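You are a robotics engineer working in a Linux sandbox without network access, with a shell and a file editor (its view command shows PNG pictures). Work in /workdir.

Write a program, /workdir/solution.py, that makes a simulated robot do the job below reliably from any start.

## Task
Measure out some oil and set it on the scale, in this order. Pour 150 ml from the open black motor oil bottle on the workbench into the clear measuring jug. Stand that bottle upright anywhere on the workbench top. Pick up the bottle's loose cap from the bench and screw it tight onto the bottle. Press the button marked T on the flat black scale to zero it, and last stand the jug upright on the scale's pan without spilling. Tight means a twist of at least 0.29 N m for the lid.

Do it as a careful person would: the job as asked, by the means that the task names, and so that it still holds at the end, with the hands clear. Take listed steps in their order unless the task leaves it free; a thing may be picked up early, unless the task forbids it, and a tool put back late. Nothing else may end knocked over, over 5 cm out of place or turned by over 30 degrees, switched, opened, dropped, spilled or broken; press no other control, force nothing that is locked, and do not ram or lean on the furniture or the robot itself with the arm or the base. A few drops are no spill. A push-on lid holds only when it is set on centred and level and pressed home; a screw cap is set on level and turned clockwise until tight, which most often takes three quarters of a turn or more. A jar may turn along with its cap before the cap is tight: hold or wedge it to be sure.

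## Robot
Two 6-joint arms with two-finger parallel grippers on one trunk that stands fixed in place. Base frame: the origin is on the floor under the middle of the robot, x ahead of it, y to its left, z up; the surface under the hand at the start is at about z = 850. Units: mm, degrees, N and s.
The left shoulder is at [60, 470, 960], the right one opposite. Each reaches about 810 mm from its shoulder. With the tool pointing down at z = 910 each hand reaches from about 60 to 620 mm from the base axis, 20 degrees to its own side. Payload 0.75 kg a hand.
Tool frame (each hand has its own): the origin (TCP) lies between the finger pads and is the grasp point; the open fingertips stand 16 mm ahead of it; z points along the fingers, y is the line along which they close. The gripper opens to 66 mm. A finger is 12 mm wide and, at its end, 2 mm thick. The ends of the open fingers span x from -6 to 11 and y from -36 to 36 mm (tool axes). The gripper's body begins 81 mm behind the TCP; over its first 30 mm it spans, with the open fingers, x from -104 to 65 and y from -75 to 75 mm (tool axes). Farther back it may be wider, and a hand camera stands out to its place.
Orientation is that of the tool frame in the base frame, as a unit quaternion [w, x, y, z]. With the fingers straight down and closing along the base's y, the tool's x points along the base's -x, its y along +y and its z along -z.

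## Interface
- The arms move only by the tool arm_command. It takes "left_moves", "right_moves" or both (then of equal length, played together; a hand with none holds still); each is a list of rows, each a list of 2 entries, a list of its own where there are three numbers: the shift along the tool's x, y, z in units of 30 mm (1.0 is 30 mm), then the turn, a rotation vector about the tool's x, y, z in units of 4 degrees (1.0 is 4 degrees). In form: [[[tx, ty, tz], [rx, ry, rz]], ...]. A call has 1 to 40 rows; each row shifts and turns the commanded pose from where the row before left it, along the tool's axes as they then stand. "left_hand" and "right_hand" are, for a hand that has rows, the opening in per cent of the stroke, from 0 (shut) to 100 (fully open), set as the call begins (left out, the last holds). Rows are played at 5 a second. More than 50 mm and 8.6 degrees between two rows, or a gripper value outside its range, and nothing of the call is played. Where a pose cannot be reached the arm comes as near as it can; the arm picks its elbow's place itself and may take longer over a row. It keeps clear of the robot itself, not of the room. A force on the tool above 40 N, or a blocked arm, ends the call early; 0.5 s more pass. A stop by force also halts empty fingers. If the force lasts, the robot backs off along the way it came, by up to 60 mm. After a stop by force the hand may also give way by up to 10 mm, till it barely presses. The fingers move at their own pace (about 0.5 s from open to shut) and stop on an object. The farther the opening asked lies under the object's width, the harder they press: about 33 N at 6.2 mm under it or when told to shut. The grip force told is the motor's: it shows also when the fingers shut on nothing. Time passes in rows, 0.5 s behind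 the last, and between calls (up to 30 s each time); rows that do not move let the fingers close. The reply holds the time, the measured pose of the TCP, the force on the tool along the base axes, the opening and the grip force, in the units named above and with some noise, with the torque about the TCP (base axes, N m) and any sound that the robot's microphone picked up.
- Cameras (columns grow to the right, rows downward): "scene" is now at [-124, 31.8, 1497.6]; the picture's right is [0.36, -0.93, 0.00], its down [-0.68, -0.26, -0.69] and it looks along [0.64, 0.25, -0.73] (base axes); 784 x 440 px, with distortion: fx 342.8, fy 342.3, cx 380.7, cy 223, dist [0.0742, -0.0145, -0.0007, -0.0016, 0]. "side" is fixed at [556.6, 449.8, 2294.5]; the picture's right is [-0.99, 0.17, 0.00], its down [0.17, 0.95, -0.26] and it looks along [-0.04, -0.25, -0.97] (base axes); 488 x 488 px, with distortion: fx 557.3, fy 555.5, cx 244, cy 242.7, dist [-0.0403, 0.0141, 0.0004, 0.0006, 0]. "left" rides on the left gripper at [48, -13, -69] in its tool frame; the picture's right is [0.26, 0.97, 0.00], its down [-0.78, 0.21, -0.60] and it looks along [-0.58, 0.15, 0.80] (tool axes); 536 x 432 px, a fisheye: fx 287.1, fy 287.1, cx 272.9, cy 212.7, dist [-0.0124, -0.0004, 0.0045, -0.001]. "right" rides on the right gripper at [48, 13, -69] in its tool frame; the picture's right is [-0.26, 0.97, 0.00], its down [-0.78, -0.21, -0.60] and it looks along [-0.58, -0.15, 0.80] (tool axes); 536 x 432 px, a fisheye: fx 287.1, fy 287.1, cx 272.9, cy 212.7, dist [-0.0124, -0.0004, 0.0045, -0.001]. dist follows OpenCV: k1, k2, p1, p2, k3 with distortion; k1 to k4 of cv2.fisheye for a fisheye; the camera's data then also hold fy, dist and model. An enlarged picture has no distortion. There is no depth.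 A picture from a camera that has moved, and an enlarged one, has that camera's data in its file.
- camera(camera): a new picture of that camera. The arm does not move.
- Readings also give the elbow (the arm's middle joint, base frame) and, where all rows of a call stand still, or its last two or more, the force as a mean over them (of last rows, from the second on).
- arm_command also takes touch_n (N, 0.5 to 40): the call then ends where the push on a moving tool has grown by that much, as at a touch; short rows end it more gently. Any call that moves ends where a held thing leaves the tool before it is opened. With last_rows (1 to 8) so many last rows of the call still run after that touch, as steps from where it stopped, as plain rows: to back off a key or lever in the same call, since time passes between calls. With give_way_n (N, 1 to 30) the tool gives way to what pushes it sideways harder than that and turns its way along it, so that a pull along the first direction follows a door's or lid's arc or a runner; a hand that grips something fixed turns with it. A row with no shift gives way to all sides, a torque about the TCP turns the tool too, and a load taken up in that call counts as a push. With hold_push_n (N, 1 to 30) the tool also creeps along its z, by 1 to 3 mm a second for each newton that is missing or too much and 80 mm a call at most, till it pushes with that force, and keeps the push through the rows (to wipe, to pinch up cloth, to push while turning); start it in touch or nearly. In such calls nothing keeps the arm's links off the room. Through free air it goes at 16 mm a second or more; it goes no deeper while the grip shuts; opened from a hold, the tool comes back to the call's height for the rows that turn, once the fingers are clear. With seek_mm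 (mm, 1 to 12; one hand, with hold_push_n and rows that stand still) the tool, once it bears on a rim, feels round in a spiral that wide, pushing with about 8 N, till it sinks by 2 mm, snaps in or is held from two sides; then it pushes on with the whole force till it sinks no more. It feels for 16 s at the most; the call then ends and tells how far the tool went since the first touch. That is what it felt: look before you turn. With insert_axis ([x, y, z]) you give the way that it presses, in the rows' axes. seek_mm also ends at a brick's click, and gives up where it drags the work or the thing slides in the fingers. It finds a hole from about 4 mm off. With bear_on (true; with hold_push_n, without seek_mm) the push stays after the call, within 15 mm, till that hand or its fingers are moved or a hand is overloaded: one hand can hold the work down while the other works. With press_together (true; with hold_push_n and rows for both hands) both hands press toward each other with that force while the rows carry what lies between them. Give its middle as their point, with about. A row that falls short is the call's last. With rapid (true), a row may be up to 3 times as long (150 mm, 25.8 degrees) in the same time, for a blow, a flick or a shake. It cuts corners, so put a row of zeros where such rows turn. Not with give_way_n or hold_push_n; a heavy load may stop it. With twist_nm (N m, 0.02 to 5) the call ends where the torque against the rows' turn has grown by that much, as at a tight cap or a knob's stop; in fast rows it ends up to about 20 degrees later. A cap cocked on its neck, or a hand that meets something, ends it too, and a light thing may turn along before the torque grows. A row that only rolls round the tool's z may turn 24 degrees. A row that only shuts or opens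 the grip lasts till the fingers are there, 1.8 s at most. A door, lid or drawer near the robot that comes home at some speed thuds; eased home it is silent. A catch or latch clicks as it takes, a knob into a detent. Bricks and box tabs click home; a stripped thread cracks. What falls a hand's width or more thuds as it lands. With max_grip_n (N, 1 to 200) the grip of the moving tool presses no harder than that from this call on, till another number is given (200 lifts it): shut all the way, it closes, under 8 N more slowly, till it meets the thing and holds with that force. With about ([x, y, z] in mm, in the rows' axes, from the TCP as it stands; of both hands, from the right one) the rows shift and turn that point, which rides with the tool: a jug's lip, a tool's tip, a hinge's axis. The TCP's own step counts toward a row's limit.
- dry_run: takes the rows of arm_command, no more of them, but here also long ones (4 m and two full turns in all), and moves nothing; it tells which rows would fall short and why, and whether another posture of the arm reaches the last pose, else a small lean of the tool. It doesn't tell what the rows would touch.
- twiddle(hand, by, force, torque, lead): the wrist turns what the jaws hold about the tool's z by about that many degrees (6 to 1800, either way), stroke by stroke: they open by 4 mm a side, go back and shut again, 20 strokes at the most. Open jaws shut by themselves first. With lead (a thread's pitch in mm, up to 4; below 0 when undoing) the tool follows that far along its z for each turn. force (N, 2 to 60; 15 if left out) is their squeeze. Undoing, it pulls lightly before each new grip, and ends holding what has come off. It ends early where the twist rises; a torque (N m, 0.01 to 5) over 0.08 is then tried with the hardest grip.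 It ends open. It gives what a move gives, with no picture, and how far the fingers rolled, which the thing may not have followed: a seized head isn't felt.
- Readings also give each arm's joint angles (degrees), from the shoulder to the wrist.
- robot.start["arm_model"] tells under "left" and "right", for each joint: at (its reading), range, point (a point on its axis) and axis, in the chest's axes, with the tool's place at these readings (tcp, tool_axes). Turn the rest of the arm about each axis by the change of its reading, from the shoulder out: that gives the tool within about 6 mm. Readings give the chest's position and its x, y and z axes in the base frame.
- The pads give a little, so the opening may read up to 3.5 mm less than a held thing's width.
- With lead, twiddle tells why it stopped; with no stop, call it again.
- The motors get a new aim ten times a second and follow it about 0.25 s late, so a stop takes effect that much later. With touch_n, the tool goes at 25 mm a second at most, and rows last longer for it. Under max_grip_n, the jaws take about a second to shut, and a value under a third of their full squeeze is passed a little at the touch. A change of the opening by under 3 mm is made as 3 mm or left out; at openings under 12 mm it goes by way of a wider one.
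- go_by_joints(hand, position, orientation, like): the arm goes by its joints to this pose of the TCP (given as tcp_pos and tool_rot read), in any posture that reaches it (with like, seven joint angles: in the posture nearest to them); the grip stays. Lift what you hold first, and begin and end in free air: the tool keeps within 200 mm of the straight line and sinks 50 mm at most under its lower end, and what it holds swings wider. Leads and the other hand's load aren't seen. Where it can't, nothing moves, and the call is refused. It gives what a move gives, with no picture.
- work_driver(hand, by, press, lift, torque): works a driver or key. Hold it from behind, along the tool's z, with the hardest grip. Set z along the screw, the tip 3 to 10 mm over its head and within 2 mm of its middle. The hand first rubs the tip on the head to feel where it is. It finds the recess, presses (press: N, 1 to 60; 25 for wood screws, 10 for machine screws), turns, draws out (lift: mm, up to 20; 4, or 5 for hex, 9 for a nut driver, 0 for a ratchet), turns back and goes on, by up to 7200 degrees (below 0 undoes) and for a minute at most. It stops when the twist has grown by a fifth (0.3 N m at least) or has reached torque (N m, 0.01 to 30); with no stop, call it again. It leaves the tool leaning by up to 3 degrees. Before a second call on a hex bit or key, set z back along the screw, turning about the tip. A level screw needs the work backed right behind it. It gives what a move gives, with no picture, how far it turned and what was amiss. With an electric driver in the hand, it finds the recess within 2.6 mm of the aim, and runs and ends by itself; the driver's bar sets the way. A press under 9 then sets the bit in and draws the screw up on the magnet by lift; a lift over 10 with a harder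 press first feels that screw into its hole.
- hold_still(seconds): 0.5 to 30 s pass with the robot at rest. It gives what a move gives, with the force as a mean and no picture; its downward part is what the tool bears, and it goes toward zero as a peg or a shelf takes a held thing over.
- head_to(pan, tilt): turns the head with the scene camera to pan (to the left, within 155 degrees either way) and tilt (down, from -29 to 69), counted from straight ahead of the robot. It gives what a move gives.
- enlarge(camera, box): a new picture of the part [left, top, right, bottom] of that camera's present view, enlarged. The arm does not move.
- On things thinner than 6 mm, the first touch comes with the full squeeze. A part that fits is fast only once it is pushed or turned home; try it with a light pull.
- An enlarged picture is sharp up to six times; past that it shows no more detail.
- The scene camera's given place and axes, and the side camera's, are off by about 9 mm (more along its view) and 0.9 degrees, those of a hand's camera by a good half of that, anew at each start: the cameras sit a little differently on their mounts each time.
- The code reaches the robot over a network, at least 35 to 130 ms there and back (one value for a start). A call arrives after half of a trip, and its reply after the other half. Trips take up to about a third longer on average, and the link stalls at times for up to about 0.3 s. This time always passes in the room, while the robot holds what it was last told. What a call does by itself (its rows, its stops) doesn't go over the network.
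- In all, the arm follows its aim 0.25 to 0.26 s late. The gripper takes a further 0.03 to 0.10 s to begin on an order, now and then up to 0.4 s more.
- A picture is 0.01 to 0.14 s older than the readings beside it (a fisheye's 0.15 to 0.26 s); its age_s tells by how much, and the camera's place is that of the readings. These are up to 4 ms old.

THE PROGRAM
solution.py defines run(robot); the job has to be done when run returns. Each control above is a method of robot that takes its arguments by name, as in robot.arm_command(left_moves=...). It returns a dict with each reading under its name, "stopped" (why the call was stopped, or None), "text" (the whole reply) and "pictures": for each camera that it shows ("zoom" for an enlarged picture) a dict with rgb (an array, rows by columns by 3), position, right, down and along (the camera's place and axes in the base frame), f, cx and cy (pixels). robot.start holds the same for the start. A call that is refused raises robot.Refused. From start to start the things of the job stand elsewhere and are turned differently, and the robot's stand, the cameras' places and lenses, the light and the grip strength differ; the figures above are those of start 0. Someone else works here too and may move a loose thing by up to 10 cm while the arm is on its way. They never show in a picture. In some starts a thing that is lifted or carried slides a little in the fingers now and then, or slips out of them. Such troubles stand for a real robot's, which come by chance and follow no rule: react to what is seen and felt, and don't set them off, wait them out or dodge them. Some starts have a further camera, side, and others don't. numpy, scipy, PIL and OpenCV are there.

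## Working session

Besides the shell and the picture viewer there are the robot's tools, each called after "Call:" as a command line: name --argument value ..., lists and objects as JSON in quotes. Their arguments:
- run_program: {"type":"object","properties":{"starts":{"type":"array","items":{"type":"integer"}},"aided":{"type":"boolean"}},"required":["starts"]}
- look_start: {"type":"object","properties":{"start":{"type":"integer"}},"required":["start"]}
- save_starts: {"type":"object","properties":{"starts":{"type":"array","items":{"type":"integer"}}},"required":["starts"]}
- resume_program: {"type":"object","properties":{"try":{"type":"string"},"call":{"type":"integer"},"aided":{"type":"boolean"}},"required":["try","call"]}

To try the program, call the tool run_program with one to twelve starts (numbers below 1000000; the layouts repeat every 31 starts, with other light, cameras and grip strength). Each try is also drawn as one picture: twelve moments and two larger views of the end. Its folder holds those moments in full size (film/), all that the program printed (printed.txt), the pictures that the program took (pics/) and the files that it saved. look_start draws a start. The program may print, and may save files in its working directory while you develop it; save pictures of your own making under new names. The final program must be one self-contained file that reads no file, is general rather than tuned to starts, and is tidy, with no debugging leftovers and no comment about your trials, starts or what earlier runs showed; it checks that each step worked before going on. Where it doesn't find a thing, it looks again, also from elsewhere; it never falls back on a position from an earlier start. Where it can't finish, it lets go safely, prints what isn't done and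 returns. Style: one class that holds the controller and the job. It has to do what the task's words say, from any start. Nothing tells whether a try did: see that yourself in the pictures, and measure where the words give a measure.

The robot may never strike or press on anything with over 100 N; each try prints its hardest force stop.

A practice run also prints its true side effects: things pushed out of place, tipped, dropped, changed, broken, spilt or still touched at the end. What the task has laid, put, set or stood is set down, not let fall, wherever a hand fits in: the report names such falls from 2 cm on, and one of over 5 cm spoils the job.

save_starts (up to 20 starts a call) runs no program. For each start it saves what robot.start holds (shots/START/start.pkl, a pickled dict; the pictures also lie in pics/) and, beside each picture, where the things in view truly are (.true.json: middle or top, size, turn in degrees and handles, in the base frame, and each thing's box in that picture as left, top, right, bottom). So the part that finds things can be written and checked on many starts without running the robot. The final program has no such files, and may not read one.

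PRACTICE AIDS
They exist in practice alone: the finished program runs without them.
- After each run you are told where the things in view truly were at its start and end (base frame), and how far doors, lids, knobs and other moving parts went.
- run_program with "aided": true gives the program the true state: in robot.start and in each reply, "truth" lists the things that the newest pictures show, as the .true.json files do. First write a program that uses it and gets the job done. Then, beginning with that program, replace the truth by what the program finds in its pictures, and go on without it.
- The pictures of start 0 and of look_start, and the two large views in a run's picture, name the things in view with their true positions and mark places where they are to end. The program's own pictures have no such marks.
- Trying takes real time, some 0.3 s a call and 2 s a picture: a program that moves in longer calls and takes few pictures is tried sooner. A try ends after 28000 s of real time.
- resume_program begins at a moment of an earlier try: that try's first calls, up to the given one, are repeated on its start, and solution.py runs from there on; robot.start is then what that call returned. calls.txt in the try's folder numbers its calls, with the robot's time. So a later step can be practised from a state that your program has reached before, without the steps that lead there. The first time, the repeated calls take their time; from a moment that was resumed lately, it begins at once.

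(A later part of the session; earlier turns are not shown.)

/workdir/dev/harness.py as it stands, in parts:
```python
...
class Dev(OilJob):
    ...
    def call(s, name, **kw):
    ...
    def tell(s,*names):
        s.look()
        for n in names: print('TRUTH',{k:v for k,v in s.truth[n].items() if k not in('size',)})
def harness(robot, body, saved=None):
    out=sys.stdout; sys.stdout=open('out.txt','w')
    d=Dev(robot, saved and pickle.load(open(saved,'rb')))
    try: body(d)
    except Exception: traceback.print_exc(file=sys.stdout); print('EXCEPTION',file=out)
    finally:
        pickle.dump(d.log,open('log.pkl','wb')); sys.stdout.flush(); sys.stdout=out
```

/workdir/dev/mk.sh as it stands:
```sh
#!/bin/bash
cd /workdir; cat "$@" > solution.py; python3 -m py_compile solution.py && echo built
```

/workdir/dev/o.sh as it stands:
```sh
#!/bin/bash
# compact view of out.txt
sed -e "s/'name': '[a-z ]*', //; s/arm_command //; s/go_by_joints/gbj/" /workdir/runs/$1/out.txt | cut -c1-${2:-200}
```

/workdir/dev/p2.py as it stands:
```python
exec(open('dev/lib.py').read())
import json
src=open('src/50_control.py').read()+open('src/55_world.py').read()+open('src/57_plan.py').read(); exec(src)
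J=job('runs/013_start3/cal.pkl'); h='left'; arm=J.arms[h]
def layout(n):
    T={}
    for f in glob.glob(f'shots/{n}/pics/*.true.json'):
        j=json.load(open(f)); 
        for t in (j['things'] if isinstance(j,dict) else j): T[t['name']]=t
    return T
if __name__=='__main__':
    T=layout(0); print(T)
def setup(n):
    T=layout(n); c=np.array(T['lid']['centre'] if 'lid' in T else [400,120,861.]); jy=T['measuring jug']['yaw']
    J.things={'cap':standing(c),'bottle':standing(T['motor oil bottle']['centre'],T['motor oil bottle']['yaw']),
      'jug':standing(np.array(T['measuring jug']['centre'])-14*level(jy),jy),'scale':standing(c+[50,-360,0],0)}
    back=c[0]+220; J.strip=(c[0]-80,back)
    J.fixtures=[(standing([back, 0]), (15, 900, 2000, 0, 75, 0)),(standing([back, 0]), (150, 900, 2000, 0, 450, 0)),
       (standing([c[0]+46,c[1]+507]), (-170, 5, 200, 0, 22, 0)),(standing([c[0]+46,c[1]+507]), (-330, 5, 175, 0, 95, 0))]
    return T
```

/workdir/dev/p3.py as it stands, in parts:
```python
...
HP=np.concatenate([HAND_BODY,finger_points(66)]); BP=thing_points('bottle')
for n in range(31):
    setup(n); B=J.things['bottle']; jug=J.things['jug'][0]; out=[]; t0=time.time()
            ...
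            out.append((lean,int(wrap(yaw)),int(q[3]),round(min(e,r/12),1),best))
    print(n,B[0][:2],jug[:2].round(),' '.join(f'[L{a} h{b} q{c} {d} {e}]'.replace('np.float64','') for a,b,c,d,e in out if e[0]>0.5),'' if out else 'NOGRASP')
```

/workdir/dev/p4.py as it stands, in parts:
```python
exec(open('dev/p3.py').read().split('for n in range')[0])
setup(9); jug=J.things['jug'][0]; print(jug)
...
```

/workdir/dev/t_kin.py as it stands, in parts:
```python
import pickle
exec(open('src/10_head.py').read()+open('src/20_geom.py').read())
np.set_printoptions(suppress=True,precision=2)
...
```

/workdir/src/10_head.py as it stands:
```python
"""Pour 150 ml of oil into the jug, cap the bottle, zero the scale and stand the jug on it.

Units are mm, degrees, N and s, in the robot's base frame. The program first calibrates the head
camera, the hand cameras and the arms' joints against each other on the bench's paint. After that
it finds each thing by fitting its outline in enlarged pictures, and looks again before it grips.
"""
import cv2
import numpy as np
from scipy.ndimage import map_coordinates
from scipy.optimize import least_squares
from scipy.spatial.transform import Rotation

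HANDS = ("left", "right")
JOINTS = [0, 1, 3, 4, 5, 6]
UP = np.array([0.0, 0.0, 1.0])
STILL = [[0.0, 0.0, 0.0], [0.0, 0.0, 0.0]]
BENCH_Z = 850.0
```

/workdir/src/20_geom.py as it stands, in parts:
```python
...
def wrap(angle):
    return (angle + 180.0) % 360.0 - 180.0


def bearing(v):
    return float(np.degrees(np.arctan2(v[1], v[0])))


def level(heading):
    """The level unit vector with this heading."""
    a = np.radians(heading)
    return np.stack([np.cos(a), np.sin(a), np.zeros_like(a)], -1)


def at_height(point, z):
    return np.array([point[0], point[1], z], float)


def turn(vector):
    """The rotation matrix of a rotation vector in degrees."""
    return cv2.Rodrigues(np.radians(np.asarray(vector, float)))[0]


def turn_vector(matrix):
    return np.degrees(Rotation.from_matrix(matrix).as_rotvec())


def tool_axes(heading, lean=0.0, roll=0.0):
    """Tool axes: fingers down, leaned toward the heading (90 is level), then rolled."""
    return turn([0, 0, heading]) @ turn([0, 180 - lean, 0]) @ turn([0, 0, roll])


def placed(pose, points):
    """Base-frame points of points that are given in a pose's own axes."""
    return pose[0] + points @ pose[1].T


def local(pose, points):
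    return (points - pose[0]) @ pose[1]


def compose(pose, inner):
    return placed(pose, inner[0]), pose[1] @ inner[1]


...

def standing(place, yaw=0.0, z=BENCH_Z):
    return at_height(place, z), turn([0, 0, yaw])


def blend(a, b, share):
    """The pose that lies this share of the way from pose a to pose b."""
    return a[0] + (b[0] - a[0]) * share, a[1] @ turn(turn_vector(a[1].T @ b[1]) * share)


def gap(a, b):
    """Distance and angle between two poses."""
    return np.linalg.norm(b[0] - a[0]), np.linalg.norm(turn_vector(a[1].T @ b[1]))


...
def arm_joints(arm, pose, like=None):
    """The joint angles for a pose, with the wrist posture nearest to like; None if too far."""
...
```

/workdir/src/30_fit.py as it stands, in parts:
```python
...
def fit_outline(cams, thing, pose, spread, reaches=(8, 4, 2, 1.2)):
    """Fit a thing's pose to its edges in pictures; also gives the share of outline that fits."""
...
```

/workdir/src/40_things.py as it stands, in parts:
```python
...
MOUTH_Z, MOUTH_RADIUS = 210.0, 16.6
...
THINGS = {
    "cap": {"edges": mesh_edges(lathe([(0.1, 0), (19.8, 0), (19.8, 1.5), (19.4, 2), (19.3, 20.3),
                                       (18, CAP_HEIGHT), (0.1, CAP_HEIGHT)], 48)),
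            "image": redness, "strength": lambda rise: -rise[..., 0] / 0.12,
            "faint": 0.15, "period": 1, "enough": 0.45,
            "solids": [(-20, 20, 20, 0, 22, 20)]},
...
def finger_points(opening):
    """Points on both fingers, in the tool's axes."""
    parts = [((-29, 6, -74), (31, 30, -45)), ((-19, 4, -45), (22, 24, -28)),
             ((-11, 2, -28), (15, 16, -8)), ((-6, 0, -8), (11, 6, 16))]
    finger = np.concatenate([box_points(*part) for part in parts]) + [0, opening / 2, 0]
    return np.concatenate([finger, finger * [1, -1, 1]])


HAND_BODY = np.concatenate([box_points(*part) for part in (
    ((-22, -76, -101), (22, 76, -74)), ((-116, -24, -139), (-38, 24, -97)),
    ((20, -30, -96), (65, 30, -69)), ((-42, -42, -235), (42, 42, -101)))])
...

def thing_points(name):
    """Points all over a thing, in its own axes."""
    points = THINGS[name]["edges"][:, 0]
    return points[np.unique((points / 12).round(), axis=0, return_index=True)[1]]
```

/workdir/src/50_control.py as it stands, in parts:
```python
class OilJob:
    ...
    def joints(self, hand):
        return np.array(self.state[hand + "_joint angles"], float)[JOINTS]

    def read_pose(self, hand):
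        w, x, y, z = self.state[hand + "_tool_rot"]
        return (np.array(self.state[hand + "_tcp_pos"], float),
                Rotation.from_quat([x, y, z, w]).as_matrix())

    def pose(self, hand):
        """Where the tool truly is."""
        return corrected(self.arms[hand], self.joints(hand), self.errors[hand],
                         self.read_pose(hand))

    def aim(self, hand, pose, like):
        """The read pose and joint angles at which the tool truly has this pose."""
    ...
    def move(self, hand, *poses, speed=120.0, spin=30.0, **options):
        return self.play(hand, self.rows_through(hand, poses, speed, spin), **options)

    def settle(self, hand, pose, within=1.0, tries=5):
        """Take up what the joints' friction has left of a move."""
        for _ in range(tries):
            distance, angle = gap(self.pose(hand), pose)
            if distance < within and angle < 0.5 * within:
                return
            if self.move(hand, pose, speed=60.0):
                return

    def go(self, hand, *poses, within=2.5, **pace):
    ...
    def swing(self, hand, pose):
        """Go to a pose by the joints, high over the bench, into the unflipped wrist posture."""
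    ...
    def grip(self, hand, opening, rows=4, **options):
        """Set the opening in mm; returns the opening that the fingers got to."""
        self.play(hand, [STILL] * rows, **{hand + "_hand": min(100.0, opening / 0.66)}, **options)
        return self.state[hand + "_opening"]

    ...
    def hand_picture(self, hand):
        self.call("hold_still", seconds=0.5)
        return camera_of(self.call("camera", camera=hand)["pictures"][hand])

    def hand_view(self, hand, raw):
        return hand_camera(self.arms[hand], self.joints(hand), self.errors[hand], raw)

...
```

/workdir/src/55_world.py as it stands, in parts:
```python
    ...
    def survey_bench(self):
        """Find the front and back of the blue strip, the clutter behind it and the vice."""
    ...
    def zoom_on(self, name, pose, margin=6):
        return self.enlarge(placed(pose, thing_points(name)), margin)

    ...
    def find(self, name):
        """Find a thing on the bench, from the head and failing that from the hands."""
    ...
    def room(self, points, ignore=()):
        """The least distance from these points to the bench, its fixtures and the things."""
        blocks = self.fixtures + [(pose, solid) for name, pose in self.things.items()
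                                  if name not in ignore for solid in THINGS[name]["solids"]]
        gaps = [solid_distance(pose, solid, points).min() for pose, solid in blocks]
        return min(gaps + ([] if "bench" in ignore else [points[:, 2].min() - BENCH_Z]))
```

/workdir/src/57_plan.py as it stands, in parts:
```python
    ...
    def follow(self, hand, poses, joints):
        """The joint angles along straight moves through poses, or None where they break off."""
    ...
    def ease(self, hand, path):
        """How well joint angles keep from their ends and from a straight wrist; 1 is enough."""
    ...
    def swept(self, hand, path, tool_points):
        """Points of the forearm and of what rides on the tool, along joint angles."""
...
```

```bash
cd /workdir && cat > dev/p5.py <<'E'
exec(open('dev/p3.py').read().split('for n in range')[0])
def grasp(lean,z=120): return (np.array([0,0,z],float),tool_axes(0,lean))
def pour_pose(jug,heading,side,t):
    R=turn([0,0,heading])@turn([side*t,0,0])
    lip=jug+level(heading+side*90)*np.interp(t,[0,30,55],[150,75,25])+UP*np.interp(t,[0,30,55,80],[250,240,205,180])
    return lip-R@[0,-16.6*side,210],R
for n in range(31):
    setup(n); B=J.things['bottle']; jug=J.things['jug'][0]; out=[]; t0=time.time()
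    for flip in (0,180):
      for lean in (90,):
        yaw=bearing(B[1][:,0])+flip; G=compose(standing(B[0],yaw),grasp(lean)); pre=(G[0]+UP*80,G[1])
        for q4 in (-90,90):
            q=arm_joints(arm,pre,[0,0,0,q4])
            if q is None: continue
            up=J.follow(h,[G,(G[0]+UP*40,G[1])],q); e=J.ease(h,up)
            if e<0.3: continue
            r=J.room(J.swept(h,up,HP),('bottle',))
            best=(-9,0,0,0)
            for hd in range(-80,21,20):
                ps=[compose(pour_pose(jug,hd,1,t),grasp(lean)) for t in (0,30,55,80,105)]
                path=J.follow(h,ps,up[-1]); e2=J.ease(h,path)
                if e2<0.3: continue
                r2=J.room(J.swept(h,path[::2],np.concatenate([HP,local(grasp(lean),BP)])),('bottle',))
                best=max(best,(round(min(e2,r2/10),1),hd,round(e2,1),round(r2)))
            out.append(f'[h{int(wrap(yaw))} q{q[2:5].round()} e{e:.1f} r{r:.0f} {best}]'.replace('np.float64',''))
    print(n,B[0][:2],*out)
E
time python3 dev/p5.py
```

```text
0 [473. 503.] [h21 q[ 143. -140.   53.] e0.7 r55 ((0.8), 20, 1.1, 8)] [h21 q[143.  40. -53.] e1.3 r55 ((0.8), 20, 1.1, 8)]
1 [354. 557.] [h116 q[108. -64. 121.] e0.5 r40 ((-0.1), 20, 0.8, -1)] [h-64 q[121.  72. 110.] e1.6 r-17 (-9, 0, 0, 0)]
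2 [444. 449.] [h59 q[120. -88.  93.] e3.0 r41 ((0.3), 20, 2.8, 3)] [h59 q[120.  92. -93.] e1.2 r41 ((0.3), 20, 1.2, 3)]
3 [447. 528.] [h-9 q[147. -43. -55.] e0.9 r34 (0.8, -20, 0.8, 8)] [h-9 q[147. 137.  55.] e0.8 r34 (-9, 0, 0, 0)]
4 [389. 433.] [h93 q[103. -67. 121.] e0.5 r-41 ((-2.7), 20, 0.8, -27)] [h-87 q[116.  74. 108.] e1.8 r-17 (-9, 0, 0, 0)]
5 [497. 470.] [h-19 q[138. -43. -54.] e1.9 r16 ((0.8), 20, 0.9, 8)] [h-19 q[138. 137.  54.] e1.0 r16 (-9, 0, 0, 0)]
6 [448. 374.] [h-16 q[149.  -6. -46.] e0.7 r55 ((0.8), -40, 0.9, 8)]
7 [503. 384.] [h-84 q[ 96. -95. -98.] e0.7 r27 (0.8, -20, 0.8, 8)] [h-84 q[96. 85. 98.] e2.8 r27 (-9, 0, 0, 0)]
8 [434. 376.] [h-31 q[148. -43. -55.] e0.8 r19 ((-0.9), 20, 0.5, -9)] [h-31 q[148. 137.  55.] e0.7 r19 (-9, 0, 0, 0)]
9 [462. 385.] [h-65 q[122. -85. -84.] e2.0 r-8 ((0.8), -40, 2.0, 8)] [h-65 q[122.  95.  84.] e2.9 r-8 (-9, 0, 0, 0)]
10 [433. 515.] [h65 q[125. -90.  90.] e2.8 r55 ((0.8), 0, 1.9, 8)] [h65 q[125.  90. -90.] e1.5 r55 ((0.8), 0, 1.5, 8)]
11 [400. 443.] [h82 q[110. -73. 112.] e1.4 r31 ((0.3), -20, 0.6, 3)] [h-98 q[105.  70. 117.] e0.9 r-17 (-9, 0, 0, 0)]
12 [385. 417.] [h69 q[118. -75. 107.] e1.9 r6 ((0.6), 20, 2.1, 6)] [h-111 q[101.  65. 122.] e0.4 r10 (-9, 0, 0, 0)]
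13 [437. 499.] [h-64 q[116. -96. -98.] e0.7 r-17 ((0.6), -40, 0.8, 6)] [h-64 q[116.  84.  98.] e2.8 r-17 (-9, 0, 0, 0)]
14 [454. 325.] [h38 q[116. -92.  87.] e3.2 r-4 ((-0.4), 20, 2.1, -4)] [h38 q[116.  88. -87.] e1.7 r-4 ((-0.4), 20, 1.6, -4)]
15 [438. 382.] [h-97 q[102.  77. 108.] e1.8 r22 (-9, 0, 0, 0)] [h83 q[ 91. -73. 118.] e0.8 r-58 ((-2.7), 20, 1.0, -27)]
16 [410. 492.] [h39 q[ 145. -107.   74.] e1.2 r55 ((-1.0), 20, 0.9, -10)] [h39 q[145.  73. -74.] e1.2 r55 (0.6, -40, 0.6, 6)]
17 [391. 330.] [h-41 q[152. -48. -57.] e0.3 r-17 (0.5, -20, 0.5, 8)] [h-41 q[152. 132.  57.] e0.3 r-17 (-9, 0, 0, 0)]
18 [473. 304.] [h29 q[117. -98.  80.] e3.1 r46 ((0.8), 20, 3.1, 8)] [h29 q[117.  82. -80.] e2.3 r46 ((0.8), 20, 1.0, 8)]
19 [445. 293.] [h15 q[ 129. -108.   72.] e2.3 r55 ((0.8), -20, 2.5, 8)] [h15 q[129.  72. -72.] e2.7 r55 ((0.8), -20, 2.2, 8)]
20 [425. 255.] [h-53 q[139. -50. -58.] e1.8 r-16 (0.7, 0, 0.7, 8)] [h-53 q[139. 130.  58.] e1.2 r-16 (-9, 0, 0, 0)]
21 [431. 470.] [h67 q[119. -84.  97.] e2.9 r33 ((-0.7), 20, 1.1, -7)] [h67 q[119.  96. -97.] e0.8 r33 ((0.7), -80, 0.9, 7)]
22 [485. 337.] [h43 q[109. -92.  88.] e3.6 r-13 ((-1.3), 20, 2.4, -13)] [h43 q[109.  88. -88.] e1.7 r-13 ((-1.3), 20, 0.4, -13)]
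23 [465. 349.] [h-44 q[137. -57. -62.] e2.0 r-17 (0.5, 20, 0.5, 8)] [h-44 q[137. 123.  62.] e1.5 r-17 (-9, 0, 0, 0)]
24 [454. 451.] [h-70 q[114. -95. -96.] e0.9 r-17 ((0.8), -20, 0.9, 8)] [h-70 q[114.  85.  96.] e3.0 r-17 (-9, 0, 0, 0)]
25 [441. 539.] [h-35 q[132. -80. -79.] e2.2 r-17 (0.7, -40, 0.7, 8)] [h-35 q[132. 100.  79.] e2.3 r-17 (-9, 0, 0, 0)]
26 [461. 410.] [h-52 q[130. -77. -77.] e2.4 r-17 ((0.8), 0, 1.4, 8)] [h-52 q[130. 103.  77.] e2.4 r-17 (-9, 0, 0, 0)]
27 [468. 497.] [h46 q[ 130. -104.   75.] e2.3 r55 ((-0.3), 20, 1.3, -3)] [h46 q[130.  76. -75.] e2.5 r55 ((0.6), -60, 1.3, 6)]
28 [436. 271.] [h-53 q[137. -54. -60.] e1.9 r-17 ((0.8), 0, 1.2, 8)] [h-53 q[137. 126.  60.] e1.4 r-17 (-9, 0, 0, 0)]
29 [392. 395.]
30 [432. 358.] [h-47 q[142. -64. -67.] e1.5 r-17 ((0.8), -20, 1.6, 8)] [h-47 q[142. 116.  67.] e1.5 r-17 (-9, 0, 0, 0)]
real	0m10.089s
user	0m10.156s
sys	0m0.132s
```

```bash
cd /workdir && cat > dev/e9.py <<'E'
def body(d):
    d.strip,d.fixtures,d.things=None,[],{}
    d.survey_bench()
    for k in('bottle',): print(k,d.find(k)[0],bearing(d.things[k][1][:,0]))
    h='left'; B=d.things['bottle']; sh=d.arms[h]['shoulder']; hd=bearing(B[0]-sh); arm=d.arms[h]
    A=tool_axes(hd,0)
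    def st(P,n=8):
        for i in range(n):
            now=d.pose(h); print('   ERR',(now[0]-P[0]).round(2).tolist(),turn_vector(now[1]@P[1].T).round(2).tolist(),(arm_joints(arm,d.read_pose(h),d.joints(h))-d.aim(h,P,d.joints(h))[1]).round(2).tolist())
            d.move(h,P,speed=60)
    P=(B[0]+UP*280,A); d.swing(h,P); st(P)
    raw=d.hand_picture(h); p,s=fit_outline([d.hand_view(h,raw)],THINGS['bottle'],B,[10,10,0,0,0,10],(5,3,2,1.2)); print('HAND',local(B,p[0]),turn_vector(B[1].T@p[1]),s)
    B=p
    P=(B[0]+UP*240,A); d.move(h,P,speed=60); st(P)
    for i in range(3): d.call('hold_still',seconds=3); print(d.pose(h)[0]-P[0])
    P=(B[0]+UP*213,A); d.move(h,P,speed=60); st(P,2)
    d.tag='neck'; d.zoom_on('bottle',B); d.hand_picture(h)
    d.grip(h,0,6); d.tell('motor oil bottle'); d.zoom_on('bottle',B)
    P=(B[0]+UP*230,A); d.move(h,P,speed=40); st(P,3); d.tell('motor oil bottle')
    P=(at_height(sh+level(-5)*420,850+230),tool_axes(hd-60)); d.move(h,P,speed=60,spin=20); st(P,3); d.tell('motor oil bottle'); d.zoom_on('bottle',B,30)
    P=(P[0]-UP*17,P[1]); d.move(h,P,speed=30); st(P,3); d.tell('motor oil bottle')
    d.grip(h,66); d.tell('motor oil bottle')
    P=(P[0]+UP*70,P[1]); d.move(h,P,speed=60)
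    for lean in (0,90):
        P=(at_height(sh+level(-5)*420,850+260),tool_axes(-5,lean)); d.swing(h,P)
def run(robot): harness(robot, body, '/workdir/runs/013_start3/cal.pkl')
E
dev/mk.sh src/*.py dev/harness.py dev/e9.py
```

```text
built
```

Call:
resume_program --try "013_start3" --call 66 --aided true

```text
start 3: the program ran to its end; ended at 169 s after 59 calls; force stops 0; side effects: none; picture: runs/016_start3/film.png
truly, at the start (base frame, mm): motor oil bottle middle [447.0, 528.0, 961.0], turned -9.0 degrees; measuring jug middle [385.0, 191.0, 922.0], turned -153.0 degrees; parts scale tare button middle [264.0, -95.0, 869.0], slid to -0.0 (shut 0.0, open 2.0); parts scale pan top [368.0, -40.0, 868.0], turned -90.0 degrees; lid middle [300.0, 320.0, 861.0], turned -90.0 degrees; spare purple pack release button middle [553.0, -652.0, 892.0], slid to -0.0 (shut 0.0, open 3.0); battery terminal clamp middle [582.0, -408.0, 859.0], turned -98.0 degrees; terminal clamp bolt middle [581.0, -388.0, 861.0], turned to -0.0 degrees (shut 0.0, open 720.0); red box flap middle [577.0, -390.0, 851.0], turned -90.0 degrees; round cream release button middle [624.0, -386.0, 900.0], slid to -0.0 (shut 0.0, open 4.0); plastic tag middle [531.0, -269.0, 851.0], turned -90.0 degrees; small washer middle [524.0, 160.0, 853.0], turned -90.0 degrees
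truly, at the end (base frame, mm): motor oil bottle middle [478.0, 432.0, 961.0], turned -67.0 degrees; measuring jug middle [385.0, 191.0, 922.0], turned -153.0 degrees; workbench top top [730.0, -170.0, 850.0], turned -90.0 degrees; parts scale tare button middle [264.0, -95.0, 869.0], slid to -0.0 (shut 0.0, open 2.0); parts scale pan top [368.0, -40.0, 868.0], turned -90.0 degrees; spare cover bolt middle [530.0, 590.0, 863.0], turned -90.0 degrees; lid middle [300.0, 320.0, 861.0], turned -90.0 degrees; purple battery pack release button middle [623.0, 216.0, 895.0], slid to -0.0 (shut 0.0, open 3.0); small washer middle [524.0, 160.0, 853.0], turned -90.0 degrees; purple battery pack middle [669.0, 206.0, 878.0], turned -102.0 degrees; black card end middle [565.0, 168.0, 853.0], turned to 0.0 degrees (shut 0.0, open 150.0); grey voltage converter middle [746.0, 271.0, 881.0], turned -82.0 degrees; steel parts dish middle [620.0, 700.0, 871.0], turned -90.0 degrees; flattened wiper sleeve middle [630.0, 166.0, 853.0], turned -90.0 degrees; cover bolt middle [609.0, 125.0, 884.0], turned -90.0 degrees; spare purple pack release button middle [553.0, -652.0, 892.0], slid to -0.0 (shut 0.0, open 3.0)
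truly, parts that move: parts scale tare button slides from 0 (shut) to 2 (open) mm: -0 at the start, -0 to -0 on the way, -0 at the end; spare purple pack release button slides from 0 (shut) to 3 (open) mm: -0 at the start, -0 to -0 on the way, -0 at the end; terminal clamp bolt turns from 0 (shut) to 720 (open) degrees: -0 at the start, -0 to -0 on the way, -0 at the end; round cream release button slides from 0 (shut) to 4 (open) mm: -0 at the start, -0 to -0 on the way, -0 at the end; vice jaw slides from 0 (shut) to 80 (open) mm: 0 at the start, 0 to 0 on the way, 0 at the end; vice screw bar turns from 0 (shut) to 200 (open) degrees: 0 at the start, 0 to 0 on the way, 0 at the end; purple battery pack release button slides from 0 (shut) to 3 (open) mm: -0 at the start, -0 to -0 on the way, -0 at the end; black card end turns from 0 (shut) to 150 (open) degrees: 0 at the start, 0 to 0 on the way, 0 at the end
```

```bash
cd /workdir && dev/o.sh 016_start3 150 | grep -v " l n=[12] " 
```

```text
bottle [447.7 527.5 850. ] 171.51141828349606
#7 t=110.0 gbj l n=0  p=[ 445.   528.2 1125.4] q=[ -8.4   8.4  66.4  -0.4 106.5   0.2] F=[-15.8, -2.9, -10.7] M=[-0.13, 0.41, -0.1] o=66.0 g=0.1
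   ERR [-2.69, 0.66, -4.57] [-0.32, 1.14, 0.08] [-0.23, 0.05, 0.84, 0.15, 0.28, -0.11]
   ERR [1.2, -0.23, -0.87] [0.23, 0.03, -0.15] [0.18, 0.2, -0.1, -0.24, -0.1, -0.04]
   ERR [2.01, 0.17, -0.87] [0.24, -0.19, -0.15] [0.13, 0.21, -0.12, -0.22, -0.33, -0.09]
   ERR [2.01, -1.33, -1.06] [-0.1, -0.22, 0.08] [0.17, 0.17, -0.02, 0.14, -0.35, 0.28]
   ERR [-0.59, -0.33, -0.57] [-0.27, 0.46, 0.07] [-0.07, 0.2, -0.16, 0.21, 0.45, 0.06]
   ERR [-0.59, -0.03, -0.36] [-0.27, 0.45, 0.07] [-0.11, 0.22, -0.23, 0.2, 0.5, 0.02]
   ERR [0.41, 1.47, -0.37] [0.1, 0.14, 0.19] [-0.14, 0.21, -0.21, -0.13, 0.12, 0.01]
   ERR [1.61, 1.17, -0.88] [0.13, -0.2, -0.04] [-0.09, 0.16, -0.05, -0.1, -0.34, -0.15]
HAND [-0.3 -0.8  0. ] [ 0.   0.  -0.6] 0.6232761923208298
#18 t=119.6 l n=4  p=[ 447.1  527.  1087.8] q=[-8.1  6.8 75.9 -0.7 98.1  0.3] F=[18.2, 1.9, 9.8] M=[-0.04, 0.43, 0.0] o=66.0 g=0.0
   ERR [-1.02, -1.27, -2.15] [0.05, 0.59, -0.18] [0.23, 0.11, 0.27, -0.14, 0.2, 0.03]
   ERR [-1.22, -0.87, -2.16] [0.05, 0.59, -0.07] [0.17, 0.08, 0.31, -0.14, 0.19, 0.08]
   ERR [-0.72, 0.24, -1.04] [-0.39, 0.33, 0.28] [-0.22, 0.11, 0.06, 0.34, 0.21, 0.1]
   ERR [0.68, 1.65, 0.16] [-0.11, -0.34, 0.16] [-0.3, -0.04, 0.02, 0.16, -0.3, -0.12]
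   ERR [0.68, -0.16, 1.65] [0.24, -0.42, -0.07] [0.13, -0.15, -0.12, -0.18, -0.19, 0.04]
   ERR [0.58, -0.26, 1.85] [0.36, -0.42, -0.07] [0.2, -0.17, -0.13, -0.3, -0.16, 0.09]
   ERR [0.38, -0.36, 1.86] [-0.11, -0.34, 0.05] [-0.02, -0.11, -0.21, 0.16, 0.0, 0.05]
   ERR [-0.12, -0.06, 1.87] [-0.12, -0.23, 0.04] [-0.07, -0.12, -0.2, 0.15, 0.11, -0.0]
[-1.2  0.4  0.1]
[-1.4  0.5 -0.2]
[-1.6  0.6 -0.3]
#30 t=138.8 l n=3  p=[ 448.6  528.4 1065. ] q=[-8.2  6.3 80.9 -0.8 92.9  0.2] F=[11.6, 2.2, 6.7] M=[-0.18, 0.42, 0.01] o=66.0 g=0.1
   ERR [0.48, 0.12, 2.05] [0.2, 0.03, -0.13] [0.1, 0.12, -0.54, -0.21, 0.43, -0.04]
   ERR [0.08, 0.32, -2.05] [0.18, 0.26, -0.12] [0.07, 0.17, 0.17, -0.22, -0.11, -0.06]
#36 t=144.2 l n=6 {'left_hand': 0.0} p=[ 447.8  526.7 1060.3] q=[-8.2  6.2 82.  -0.4 92.2  0.2] F=[7.7, 0.4, 0.3] M=[-0.06, 0.3, 0.0] o=36.6 g=28.9
TRUTH {'centre': [447.0, 528.0, 962.0], 'yaw': -9.0, 'tilt': 0, 'foot_top_z': [850.0, 1073.0]}
#39 t=146.3 l n=3  p=[ 446.7  527.6 1077.5] q=[-8.3  6.2 78.7 -0.4 95.5  0.2] F=[-7.9, -2.0, -11.5] M=[0.1, -0.15, 0.03] o=32.9 g=28.6
   ERR [-1.41, -0.68, -2.54] [-0.27, 0.22, -0.04] [-0.05, -0.17, 0.71, 0.24, -0.28, -0.07]
   ERR [-0.42, 0.83, 0.36] [0.11, -0.21, 0.07] [-0.09, -0.21, 0.21, -0.08, -0.22, -0.03]
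   ERR [-0.82, 0.83, 3.96] [0.1, -0.09, 0.06] [-0.09, -0.13, -0.59, -0.09, 0.61, -0.04]
TRUTH {'centre': [448.0, 529.0, 980.0], 'yaw': -7.0, 'tilt': 1, 'foot_top_z': [867.0, 1092.0]}
#44 t=152.8 l n=15  p=[ 478.6  433.1 1077.8] q=[  5.4  12.   70.6  -0.8  97.4 -45.7] F=[-19.6, 2.1, -14.3] M=[-0.15, -0.42, -0.01] o=32.9 g=28.2
   ERR [0.16, -0.16, -2.17] [0.17, -0.09, 0.41] [0.1, -0.08, 0.53, -0.18, -0.52, 0.49]
   ERR [0.17, -0.25, -0.07] [0.07, -0.04, -0.11] [0.07, 0.01, -0.0, -0.07, -0.04, -0.05]
   ERR [0.06, -0.05, 0.43] [0.12, 0.06, -0.11] [0.06, 0.08, -0.2, -0.11, 0.19, -0.07]
TRUTH {'centre': [477.0, 432.0, 976.0], 'yaw': -67.0, 'tilt': 0, 'foot_top_z': [864.0, 1088.0]}
#50 t=156.9 l n=3  p=[ 480.   432.7 1065.7] q=[  5.3  12.   73.   -0.6  94.9 -46.2] F=[14.3, -2.2, 17.5] M=[-0.04, 0.8, 0.0] o=32.9 g=28.6
   ERR [1.56, -0.64, 2.74] [-0.09, -0.1, -0.08] [0.03, 0.31, -0.96, 0.08, 0.55, -0.04]
   ERR [0.57, -0.75, 2.95] [-0.23, -0.66, -0.08] [0.01, -0.32, -0.12, 0.17, -0.24, -0.05]
   ERR [0.17, -0.74, 2.95] [-0.28, -0.77, -0.07] [-0.0, -0.48, 0.11, 0.21, -0.42, -0.06]
TRUTH {'centre': [478.0, 432.0, 962.0], 'yaw': -67.0, 'tilt': 0, 'foot_top_z': [850.0, 1073.0]}
#55 t=162.2 l n=4 {'left_hand': 100.0} p=[ 478.6  432.9 1066.4] q=[  5.3  11.2  74.   -0.5  94.  -46.2] F=[-10.0, 0.7, -6.2] M=[-0.13, -0.41, -0.04] o
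TRUTH {'centre': [478.0, 432.0, 961.0], 'yaw': -67.0, 'tilt': 0, 'foot_top_z': [850.0, 1073.0]}
#57 t=164.2 l n=6  p=[ 476.8  435.1 1123.7] q=[  5.1  15.4  56.9  -0.8 109.6 -46.2] F=[-20.4, 1.5, -14.0] M=[-0.14, -0.42, -0.02] o=65.8 g=0.1
#58 t=165.7 gbj l n=0  p=[ 483.   433.9 1096.4] q=[  5.1  15.5  62.1  -0.6 104.7   0. ] F=[19.4, -1.6, 10.7] M=[0.16, 0.46, 0.02] o=65.8 g=0.1
#59 t=169.2 gbj l n=0  p=[ 482.7  433.7 1097.8] q=[  5.4 -17.2 139.    0.2 -29.5  -0.3] F=[14.2, 1.2, 1.0] M=[0.13, 0.5, -0.07] o=65.8 g=0.1
```

```bash
cd /workdir && python3 - <<'E'
import re
p='src/20_geom.py'; s=open(p).read()
s=s.replace('''def standing(place,''','''def raised(pose, height):
    return pose[0] + UP * height, pose[1]


def inverse(pose):
    return -pose[0] @ pose[1], pose[1].T


def heading_of(pose):
    return bearing(pose[1][:, 0])


def tilt_of(pose):
    return float(np.degrees(np.arccos(np.clip(pose[1][2, 2], -1, 1))))


def standing(place,''')
open(p,'w').write(s)
p='src/50_control.py'; s=open(p).read()
s=s.replace('''            distance, angle = gap(self.pose(hand), pose)
            if distance < within and angle < 0.5 * within:
                return
            if self.move(hand, pose, speed=60.0):
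                return
''','''            distance, angle = gap(self.pose(hand), pose)
            if distance < within and angle < 0.5 * within:
                return
            if self.move(hand, blend(self.pose(hand), pose, 0.7), speed=60.0):
                return
''')
open(p,'w').write(s)
p='src/40_things.py'; s=open(p).read()
s+='''

def pour_pose(jug, heading, tilt):
    """The bottle, rolled to its right by this tilt, on its way to holding its lip over the jug."""
    axes = turn([0, 0, heading]) @ turn([tilt, 0, 0])
    lip = (jug + level(heading + 90) * np.interp(tilt, [0, 30, 55], [155, 80, 25])
           + UP * np.interp(tilt, [0, 30, 55, 80], [250, 248, 215, 182]))
    return lip - axes @ [0, -MOUTH_RADIUS, MOUTH_Z], axes


SIDE_GRASP = np.array([-5.0, 0.0, 120.0]), tool_axes(0, 90)
NECK_GRASP_Z = 216.0
'''
open(p,'w').write(s)
E
cat >> src/57_plan.py <<'E'

    def rate(self, hand, path, tool_points, ignore=()):
        """Rate a path by its joints and its distance from things; 1 is enough."""
        ease = self.ease(hand, path)
        if ease < 0.5:
            return ease
        return min(ease, self.room(self.swept(hand, path, tool_points), ignore) / 15)

    def plan_pour(self, bottle):
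        """Rate pouring from a bottle that stands like this, and give the best heading for it."""
        hand, grasp = "left", compose(bottle, SIDE_GRASP)
        joints = arm_joints(self.arms[hand], raised(grasp, 160))
        if joints is None or abs(joints[3]) > 60 or joints[4] > 0:
            return -9.0, None
        down = self.follow(hand, [grasp, raised(grasp, 40)], joints)
        tool = np.concatenate([HAND_BODY, finger_points(66)])
        rating = self.rate(hand, down, tool, ["bottle"])
        if rating < 0.5:
            return rating, None
        tool = np.concatenate([tool, local(SIDE_GRASP, thing_points("bottle"))])
        options = []
        for heading in (-40, -55, -25, -70, -10):
            poses = [compose(pour_pose(self.things["jug"][0], heading, tilt), SIDE_GRASP)
                     for tilt in (0, 30, 55, 80, 110)]
            path = self.follow(hand, poses, down[-1])
            options.append((min(rating, self.rate(hand, path, tool, ["bottle"])), heading))
            if options[-1][0] >= min(rating, 1.0):
                break
        return max(options)

    def rate_place(self, bottle):
        """Rate a place for the bottle by the room that it leaves and by the reach to its mouth."""
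        points = placed(bottle, thing_points("bottle"))
        reach = np.linalg.norm((bottle[0] - self.arms["left"]["shoulder"])[:2])
        to_cap = np.linalg.norm((points - self.things["cap"][0])[:, :2], axis=1).min()
        return min(self.room(points, ["bottle", "bench"]) / 25, to_cap / 70, (490 - reach) / 20,
                   (points[:, 0].min() - self.strip[0]) / 20)

    def places_for_bottle(self):
        """Poses from which the bottle can be poured and in which it can be capped, best first."""
        shoulder = self.arms["left"]["shoulder"]
        poses = [standing(shoulder + level(angle) * reach, angle + askew)
                 for askew in (0, -12, 12) for reach in (440, 420, 460, 400)
                 for angle in range(-70, 25, 3)]
        rated = [(self.rate_place(pose), pose) for pose in poses]
        rated.sort(key=lambda entry: -round(min(entry[0], 1.6), 1))
        for rating, pose in rated:
            if rating > 0.6 and self.plan_pour(pose)[0] >= min(rating, 0.9):
                yield pose
E
cat > dev/p6.py <<'E'
__name__='x'; exec(open('dev/p2.py').read())
for n in range(31):
    setup(n); B=J.things['bottle']; t0=time.time()
    now=[(round(J.rate_place(b),1),J.plan_pour(b)) for b in (B,standing(B[0],heading_of(B)+180))]
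    P=next(J.places_for_bottle(),None)
    if P is None: print(n,'none',time.time()-t0); continue
    q=[arm_joints(arm,(P[0]+UP*285,tool_axes(heading_of(P),l))) for l in (0,90)]
    J.things['bottle']=P
    sw=J.room(J.swept(h,np.linspace(*q,15),np.concatenate([HAND_BODY,finger_points(66)]))) if q[0] is not None else -99
    print(n,B[0][:2],round(max(min(a,b[0]) for a,b in now),1),'->',P[0][:2].round(),round(heading_of(P)),round(J.rate_place(P),1),np.round(J.plan_pour(P),1),round(sw),q[1].round(),round(time.time()-t0,1))
E
python3 dev/p6.py
```

```text
Still running in the background as job /tmp/bash_jobs.1000/a1bcf3669095 (pid 3126).
```

```bash
cd /workdir && cat /tmp/bash_jobs.1000/a1bcf3669095/stdout; kill -- -$(cat /tmp/bash_jobs.1000/a1bcf3669095/pid); nproc; cat > dev/p7.py <<'E'
__name__='x'; exec(open('dev/p2.py').read())
setup(0); P=standing(arm['shoulder']+level(-10)*440,-10)
t=time.time(); print(J.rate_place(P),time.time()-t)
t=time.time(); thing_points('bottle'); print(time.time()-t, len(THINGS['bottle']['edges']),len(thing_points('bottle')),len(HAND_BODY),len(finger_points(66)))
t=time.time(); print(J.plan_pour(P),time.time()-t)
E
python3 dev/p7.py
```

```text
2
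1.310421904121722 0.013852119445800781
0.011442422866821289 6622 376 652 268
(np.float64(0.5643434552927876), -10) 0.47684216499328613
```

```bash
cd /workdir && python3 - <<'E'
p='src/40_things.py'; s=open(p).read()
s=s.replace('''def thing_points(name):''','''@functools.cache
def thing_points(name):''')
open(p,'w').write(s)
p='src/10_head.py'; s=open(p).read()
s=s.replace('import cv2\n','import functools\n\nimport cv2\n').replace('from scipy.ndimage import map_coordinates\n','')
open(p,'w').write(s)
E
cat > dev/p7.py <<'E'
__name__='x'; exec(open('dev/p2.py').read())
setup(0); jug=J.things['jug'][0]; HP=np.concatenate([HAND_BODY,finger_points(66)])
for hd in (-40,-10):
  for t in range(0,115,8):
    P=pour_pose(jug,hd,t); G=compose(P,SIDE_GRASP); print(t,round(J.room(placed(P,thing_points('bottle')),['bottle'])),round(J.room(placed(G,HP),['bottle'])),round(G[0][2]-850),end=' | ')
  print()
P=standing(arm['shoulder']+level(-10)*440,-10); g=compose(P,SIDE_GRASP); q=arm_joints(arm,raised(g,160)); dn=J.follow(h,[g,raised(g,40)],q); print(dn.round(),J.ease(h,dn))
for hd in (-55,-40,-25,-10):
    path=J.follow(h,[compose(pour_pose(jug,hd,t),SIDE_GRASP) for t in (0,30,55,80,110)],dn[-1]); print(hd,J.ease(h,path),path[:,2].max(),path[-1])
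E
python3 dev/p7.py
```

```text
0 28 39 160 | 8 23 33 163 | 16 18 28 167 | 24 16 24 173 | 32 18 21 178 | 40 21 16 177 | 48 15 13 176 | 56 12 10 177 | 64 15 12 179 | 72 17 14 181 | 80 18 16 183 | 88 28 24 195 | 96 34 35 208 | 104 38 45 220 | 112 38 47 231 | 
0 18 59 160 | 8 20 54 163 | 16 27 46 167 | 24 37 39 173 | 32 48 32 178 | 40 45 22 177 | 48 35 14 176 | 56 27 10 177 | 64 26 18 179 | 72 25 25 181 | 80 23 32 183 | 88 29 38 195 | 96 34 43 208 | 104 38 48 220 | 112 38 47 231 | 
[[ 10. -17. 134.  -0. -27.  -0.]
 [ 10. -15. 137.  -0. -32.  -0.]
 [ 10. -12. 139.  -0. -37.  -0.]
 [ 10.  -8. 141.  -0. -43.  -0.]
 [ 10.  -4. 143.  -0. -49.  -0.]
 [ 10.   0. 144.  -0. -54.  -0.]
 [ 10.   5. 145.  -0. -60.  -0.]
 [ 10.  10. 146.  -0. -66.  -0.]
 [ 10.   6. 145.  -0. -61.  -0.]
 [ 10.   1. 144.  -0. -56.  -0.]] 1.449519740906112
-55 1.5536249223553056 144.46375077644694 [ 23.04   4.41 121.52 -46.75 -46.61 -73.86]
-40 1.5536249223553056 144.46375077644694 [ 30.7   -2.91 130.78 -14.94 -38.83 -98.25]
-25 1.5394914650824376 144.60508534917562 [  42.47   -6.97  135.41   26.85  -41.66 -130.72]
-10 1.1722224240846686 148.27777575915331 [  55.66   -6.1   134.45   58.77  -56.77 -152.11]
```

```bash
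cd /workdir && sed -i 's/np.interp(tilt, \[0, 30, 55\], \[155, 80, 25\])/np.interp(tilt, [0, 30, 55], [165, 92, 28])/; s/\[250, 248, 215, 182\]/[250, 250, 222, 186]/; s/SIDE_GRASP = np.array(\[-5.0, 0.0, 120.0\])/SIDE_GRASP = np.array([-5.0, 0.0, 110.0])/' src/40_things.py && sed -i 's/raised(grasp, 160))/raised(grasp, 170))/' src/57_plan.py && python3 dev/p7.py | head -2 && timeout 300 python3 -u dev/p6.py
```

```text
0 21 47 150 | 8 16 43 153 | 16 11 38 158 | 24 8 34 165 | 32 14 30 172 | 40 20 22 173 | 48 23 17 175 | 56 19 15 178 | 64 22 17 180 | 72 23 21 182 | 80 22 25 185 | 88 32 34 199 | 96 39 45 213 | 104 42 52 226 | 112 42 52 239 | 
0 19 63 150 | 8 23 63 153 | 16 32 57 158 | 24 43 50 165 | 32 55 43 172 | 40 54 33 173 | 48 43 24 175 | 56 34 19 178 | 64 33 27 180 | 72 30 35 182 | 80 28 43 185 | 88 34 49 199 | 96 39 53 213 | 104 42 52 226 | 112 42 52 239 | 
0 [473. 503.] 1.1 -> [469. 375.] -13 1.6 [  1. -25.] 30 [ 13. -21. 136.  -0. -25.  -0.] 1.8
1 [354. 557.] -9.0 -> [437. 243.] -43 1.4 [  1.1 -40. ] 30 [ 21. -15. 131. -42. -33.  38.] 1.3
2 none 54.03429436683655
3 none 17.564773559570312
4 none 50.31566405296326
5 [497. 470.] 0.9 -> [469. 375.] -13 1.6 [  1. -10.] 30 [ 13. -21. 136.  -0. -25.  -0.] 1.6
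6 [448. 374.] 0.6 -> [469. 375.] -13 1.6 [  1. -40.] 30 [ 13. -21. 136.  -0. -25.  -0.] 0.7
7 [503. 384.] -9.0 -> [469. 375.] -13 1.6 [  1. -25.] 30 [ 13. -21. 136.  -0. -25.  -0.] 0.8
8 none 48.015779972076416
9 [462. 385.] -9.0 -> [469. 375.] -13 1.6 [  1. -25.] 30 [ 13. -21. 136.  -0. -25.  -0.] 0.8
10 [433. 515.] -9.0 -> [469. 375.] -13 1.6 [  1. -25.] 30 [ 13. -21. 136.  -0. -25.  -0.] 0.8
11 [400. 443.] -9.0 -> [469. 375.] -13 1.6 [  1. -40.] 30 [ 13. -21. 136.  -0. -25.  -0.] 0.6
12 [385. 417.] -9.0 -> [469. 375.] -13 1.6 [  1. -40.] 30 [ 13. -21. 136.  -0. -25.  -0.] 0.6
13 none 14.293546915054321
14 [454. 325.] -9.0 -> [469. 375.] -13 1.6 [  0.9 -10. ] 30 [ 13. -21. 136.  -0. -25.  -0.] 1.1
15 [438. 382.] -9.0 -> [469. 375.] -13 1.6 [  1. -40.] 30 [ 13. -21. 136.  -0. -25.  -0.] 0.6
16 [410. 492.] -9.0 -> [437. 243.] -43 1.4 [  1.1 -40. ] 30 [ 21. -15. 131. -42. -33.  38.] 0.9
17 [391. 330.] -9.0 -> [448. 263.] -28 1.7 [  1.2 -40. ] 28 [ 28. -17. 132.  -0. -26.  -0.] 0.6
18 [473. 304.] -9.0 -> [476. 327.] -19 1.7 [  1.2 -40. ] 28 [ 19. -17. 132.  -0. -26.  -0.] 0.6
19 [445. 293.] -9.0 -> [448. 263.] -28 1.7 [  1.2 -25. ] 28 [ 28. -17. 132.  -0. -26.  -0.] 1.0
20 [425. 255.] -9.0 -> [448. 263.] -28 1.7 [  1.2 -40. ] 28 [ 28. -17. 132.  -0. -26.  -0.] 0.6
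21 [431. 470.] -9.0 -> [437. 243.] -43 1.4 [  1.2 -55. ] 30 [ 21. -15. 131. -42. -33.  38.] 0.8
22 [485. 337.] -9.0 -> [469. 375.] -13 1.6 [  1. -40.] 30 [ 13. -21. 136.  -0. -25.  -0.] 0.6
23 none 31.59831929206848
24 [454. 451.] -9.0 -> [476. 327.] -19 1.7 [  1.1 -40. ] 28 [ 19. -17. 132.  -0. -26.  -0.] 0.9
25 [441. 539.] -9.0 -> [457. 333.] -19 0.8 [  0.8 -40. ] 30 [ 19. -21. 136.  -0. -25.  -0.] 8.4
26 [461. 410.] -9.0 -> [454. 233.] -31 0.7 [  0.8 -10. ] 26 [ 31. -13. 129.  -0. -26.  -0.] 49.6
27 [468. 497.] -9.0 -> [469. 375.] -13 1.6 [  1. -55.] 30 [ 13. -21. 136.  -0. -25.  -0.] 0.7
28 [436. 271.] -9.0 -> [448. 263.] -28 1.7 [  1.2 -25. ] 28 [ 28. -17. 132.  -0. -26.  -0.] 0.9
29 [392. 395.] -0.4 -> [469. 375.] -13 1.6 [  1. -25.] 30 [ 13. -21. 136.  -0. -25.  -0.] 0.8
30 [432. 358.] -9.0 -> [476. 327.] -19 1.8 [  1.2 -25. ] 28 [ 19. -17. 132.  -0. -26.  -0.] 0.9
```

```bash
cd /workdir && sed -i 's/\[165, 92, 28\]/[185, 112, 28]/' src/40_things.py && python3 dev/p7.py | head -2 && cat > dev/p8.py <<'E'
__name__='x'; exec(open('dev/p2.py').read())
HP=np.concatenate([HAND_BODY,finger_points(66)])
for n in (2,3,4,8,13,23,25,26):
    setup(n); print(n,J.things['cap'][0],J.things['jug'][0].round(),heading_of(J.things['jug']))
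    for reach in (400,440):
        o=[]
        for a in range(-45,20,6):
            P=standing(arm['shoulder']+level(a)*reach,a); r=J.rate_place(P)
            if r>0.5:
                g=compose(P,SIDE_GRASP); o.append(f"{a}:{r:.1f}/{J.room(placed(g,HP),['bottle']):.0f}/{J.plan_pour(P)[0]:.1f}")
        print('   ',reach,*o)
E
python3 dev/p8.py
```

```text
0 8 67 150 | 8 3 62 153 | 16 -2 57 158 | 24 -2 51 165 | 32 6 44 172 | 40 15 31 173 | 48 24 20 175 | 56 19 15 178 | 64 22 17 180 | 72 23 21 182 | 80 22 25 185 | 88 32 34 199 | 96 39 45 213 | 104 42 52 226 | 112 42 52 239 | 
0 28 63 150 | 8 35 64 153 | 16 45 67 158 | 24 55 67 165 | 32 65 58 172 | 40 63 43 173 | 48 46 29 175 | 56 34 19 178 | 64 33 27 180 | 72 30 35 182 | 80 28 43 185 | 88 34 49 199 | 96 39 53 213 | 104 42 52 226 | 112 42 52 239 | 
2 [350. 270. 850.] [384.  96. 850.] 81.0
    400 -21:0.8/42/-0.0 -15:1.3/45/-0.0 -9:1.9/45/-0.0 -3:2.4/45/-0.0 3:2.5/39/-0.0 9:1.0/7/0.5
    440 -27:0.6/23/-0.0 -21:1.1/40/-0.0 -15:1.6/45/-0.0 -9:1.3/45/-0.0 -3:1.1/45/-0.0 3:1.1/38/-0.0 9:1.3/3/0.2 15:1.0/-9/-0.6
3 [300. 320. 850.] [397. 197. 850.] -153.0
    400 -21:1.1/26/0.3 -15:1.2/45/0.3 -9:0.8/45/0.3 -3:0.7/45/0.3 3:0.7/45/0.3 9:0.8/45/0.3 15:1.2/26/0.3
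    440
4 [350. 270. 850.] [460. 191. 850.] -76.0
    400 -21:0.8/26/0.3 -15:1.3/45/0.3 -9:1.9/45/0.3 -3:2.4/45/0.3 3:2.5/39/0.3 9:1.0/7/0.5
    440 -21:0.9/9/0.3 -15:1.6/45/0.3 -9:1.3/45/0.3 -3:1.1/45/0.3 3:1.1/38/0.3 9:1.3/3/0.2 15:1.0/-9/-0.6
8 [350. 220. 850.] [424.  52. 850.] 126.0
    400 -27:0.9/45/0.0 -21:1.4/45/0.0 -15:2.0/45/0.0 -9:2.5/45/0.0 -3:2.0/22/0.0 3:0.7/-7/-0.5
    440 -27:1.0/45/0.0 -21:1.6/45/0.0 -15:1.7/45/0.0 -9:1.3/45/0.0 -3:1.1/24/0.0 3:1.1/-7/-0.5 9:1.3/-12/-0.8 15:1.0/-27/-1.8
13 [300. 320. 850.] [352. 195. 850.] 5.0
    400 -27:0.9/-2/-0.1 -21:1.1/26/0.5 -15:1.2/45/0.5 -9:0.8/45/0.5 -3:0.7/45/0.5 3:0.7/45/0.5 9:0.8/45/0.5 15:1.2/26/0.4
    440 -27:0.9/-16/-1.1
23 [450. 170. 850.] [453.   3. 850.] 65.0
    400 -15:0.9/33/0.4 -9:1.3/3/0.2
    440 -27:0.9/45/0.4 -21:1.6/45/0.4 -15:2.3/43/0.4 -9:1.7/9/0.4
25 [300. 320. 850.] [327. 203. 850.] 169.0
    400 -27:0.9/-6/-0.4 -21:1.1/21/0.6 -15:1.2/45/0.6 -9:0.8/45/0.6 -3:0.7/45/0.6 3:0.7/45/0.6 9:0.8/45/0.6 15:1.2/26/0.6
    440 -27:1.0/-20/-1.3
26 [350. 220. 850.] [461.  76. 850.] -105.00000000000001
    400 -27:0.9/45/0.6 -21:1.4/45/0.6 -15:2.0/45/0.6 -9:2.5/45/0.6 -3:2.0/22/0.6 3:0.7/-7/-0.5
    440 -27:1.0/45/0.8 -21:1.6/45/0.8 -15:1.7/45/0.8 -9:1.3/45/0.8 -3:1.1/24/0.8 3:1.1/-7/-0.5 9:1.3/-12/-0.8 15:1.0/-27/-1.8
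```

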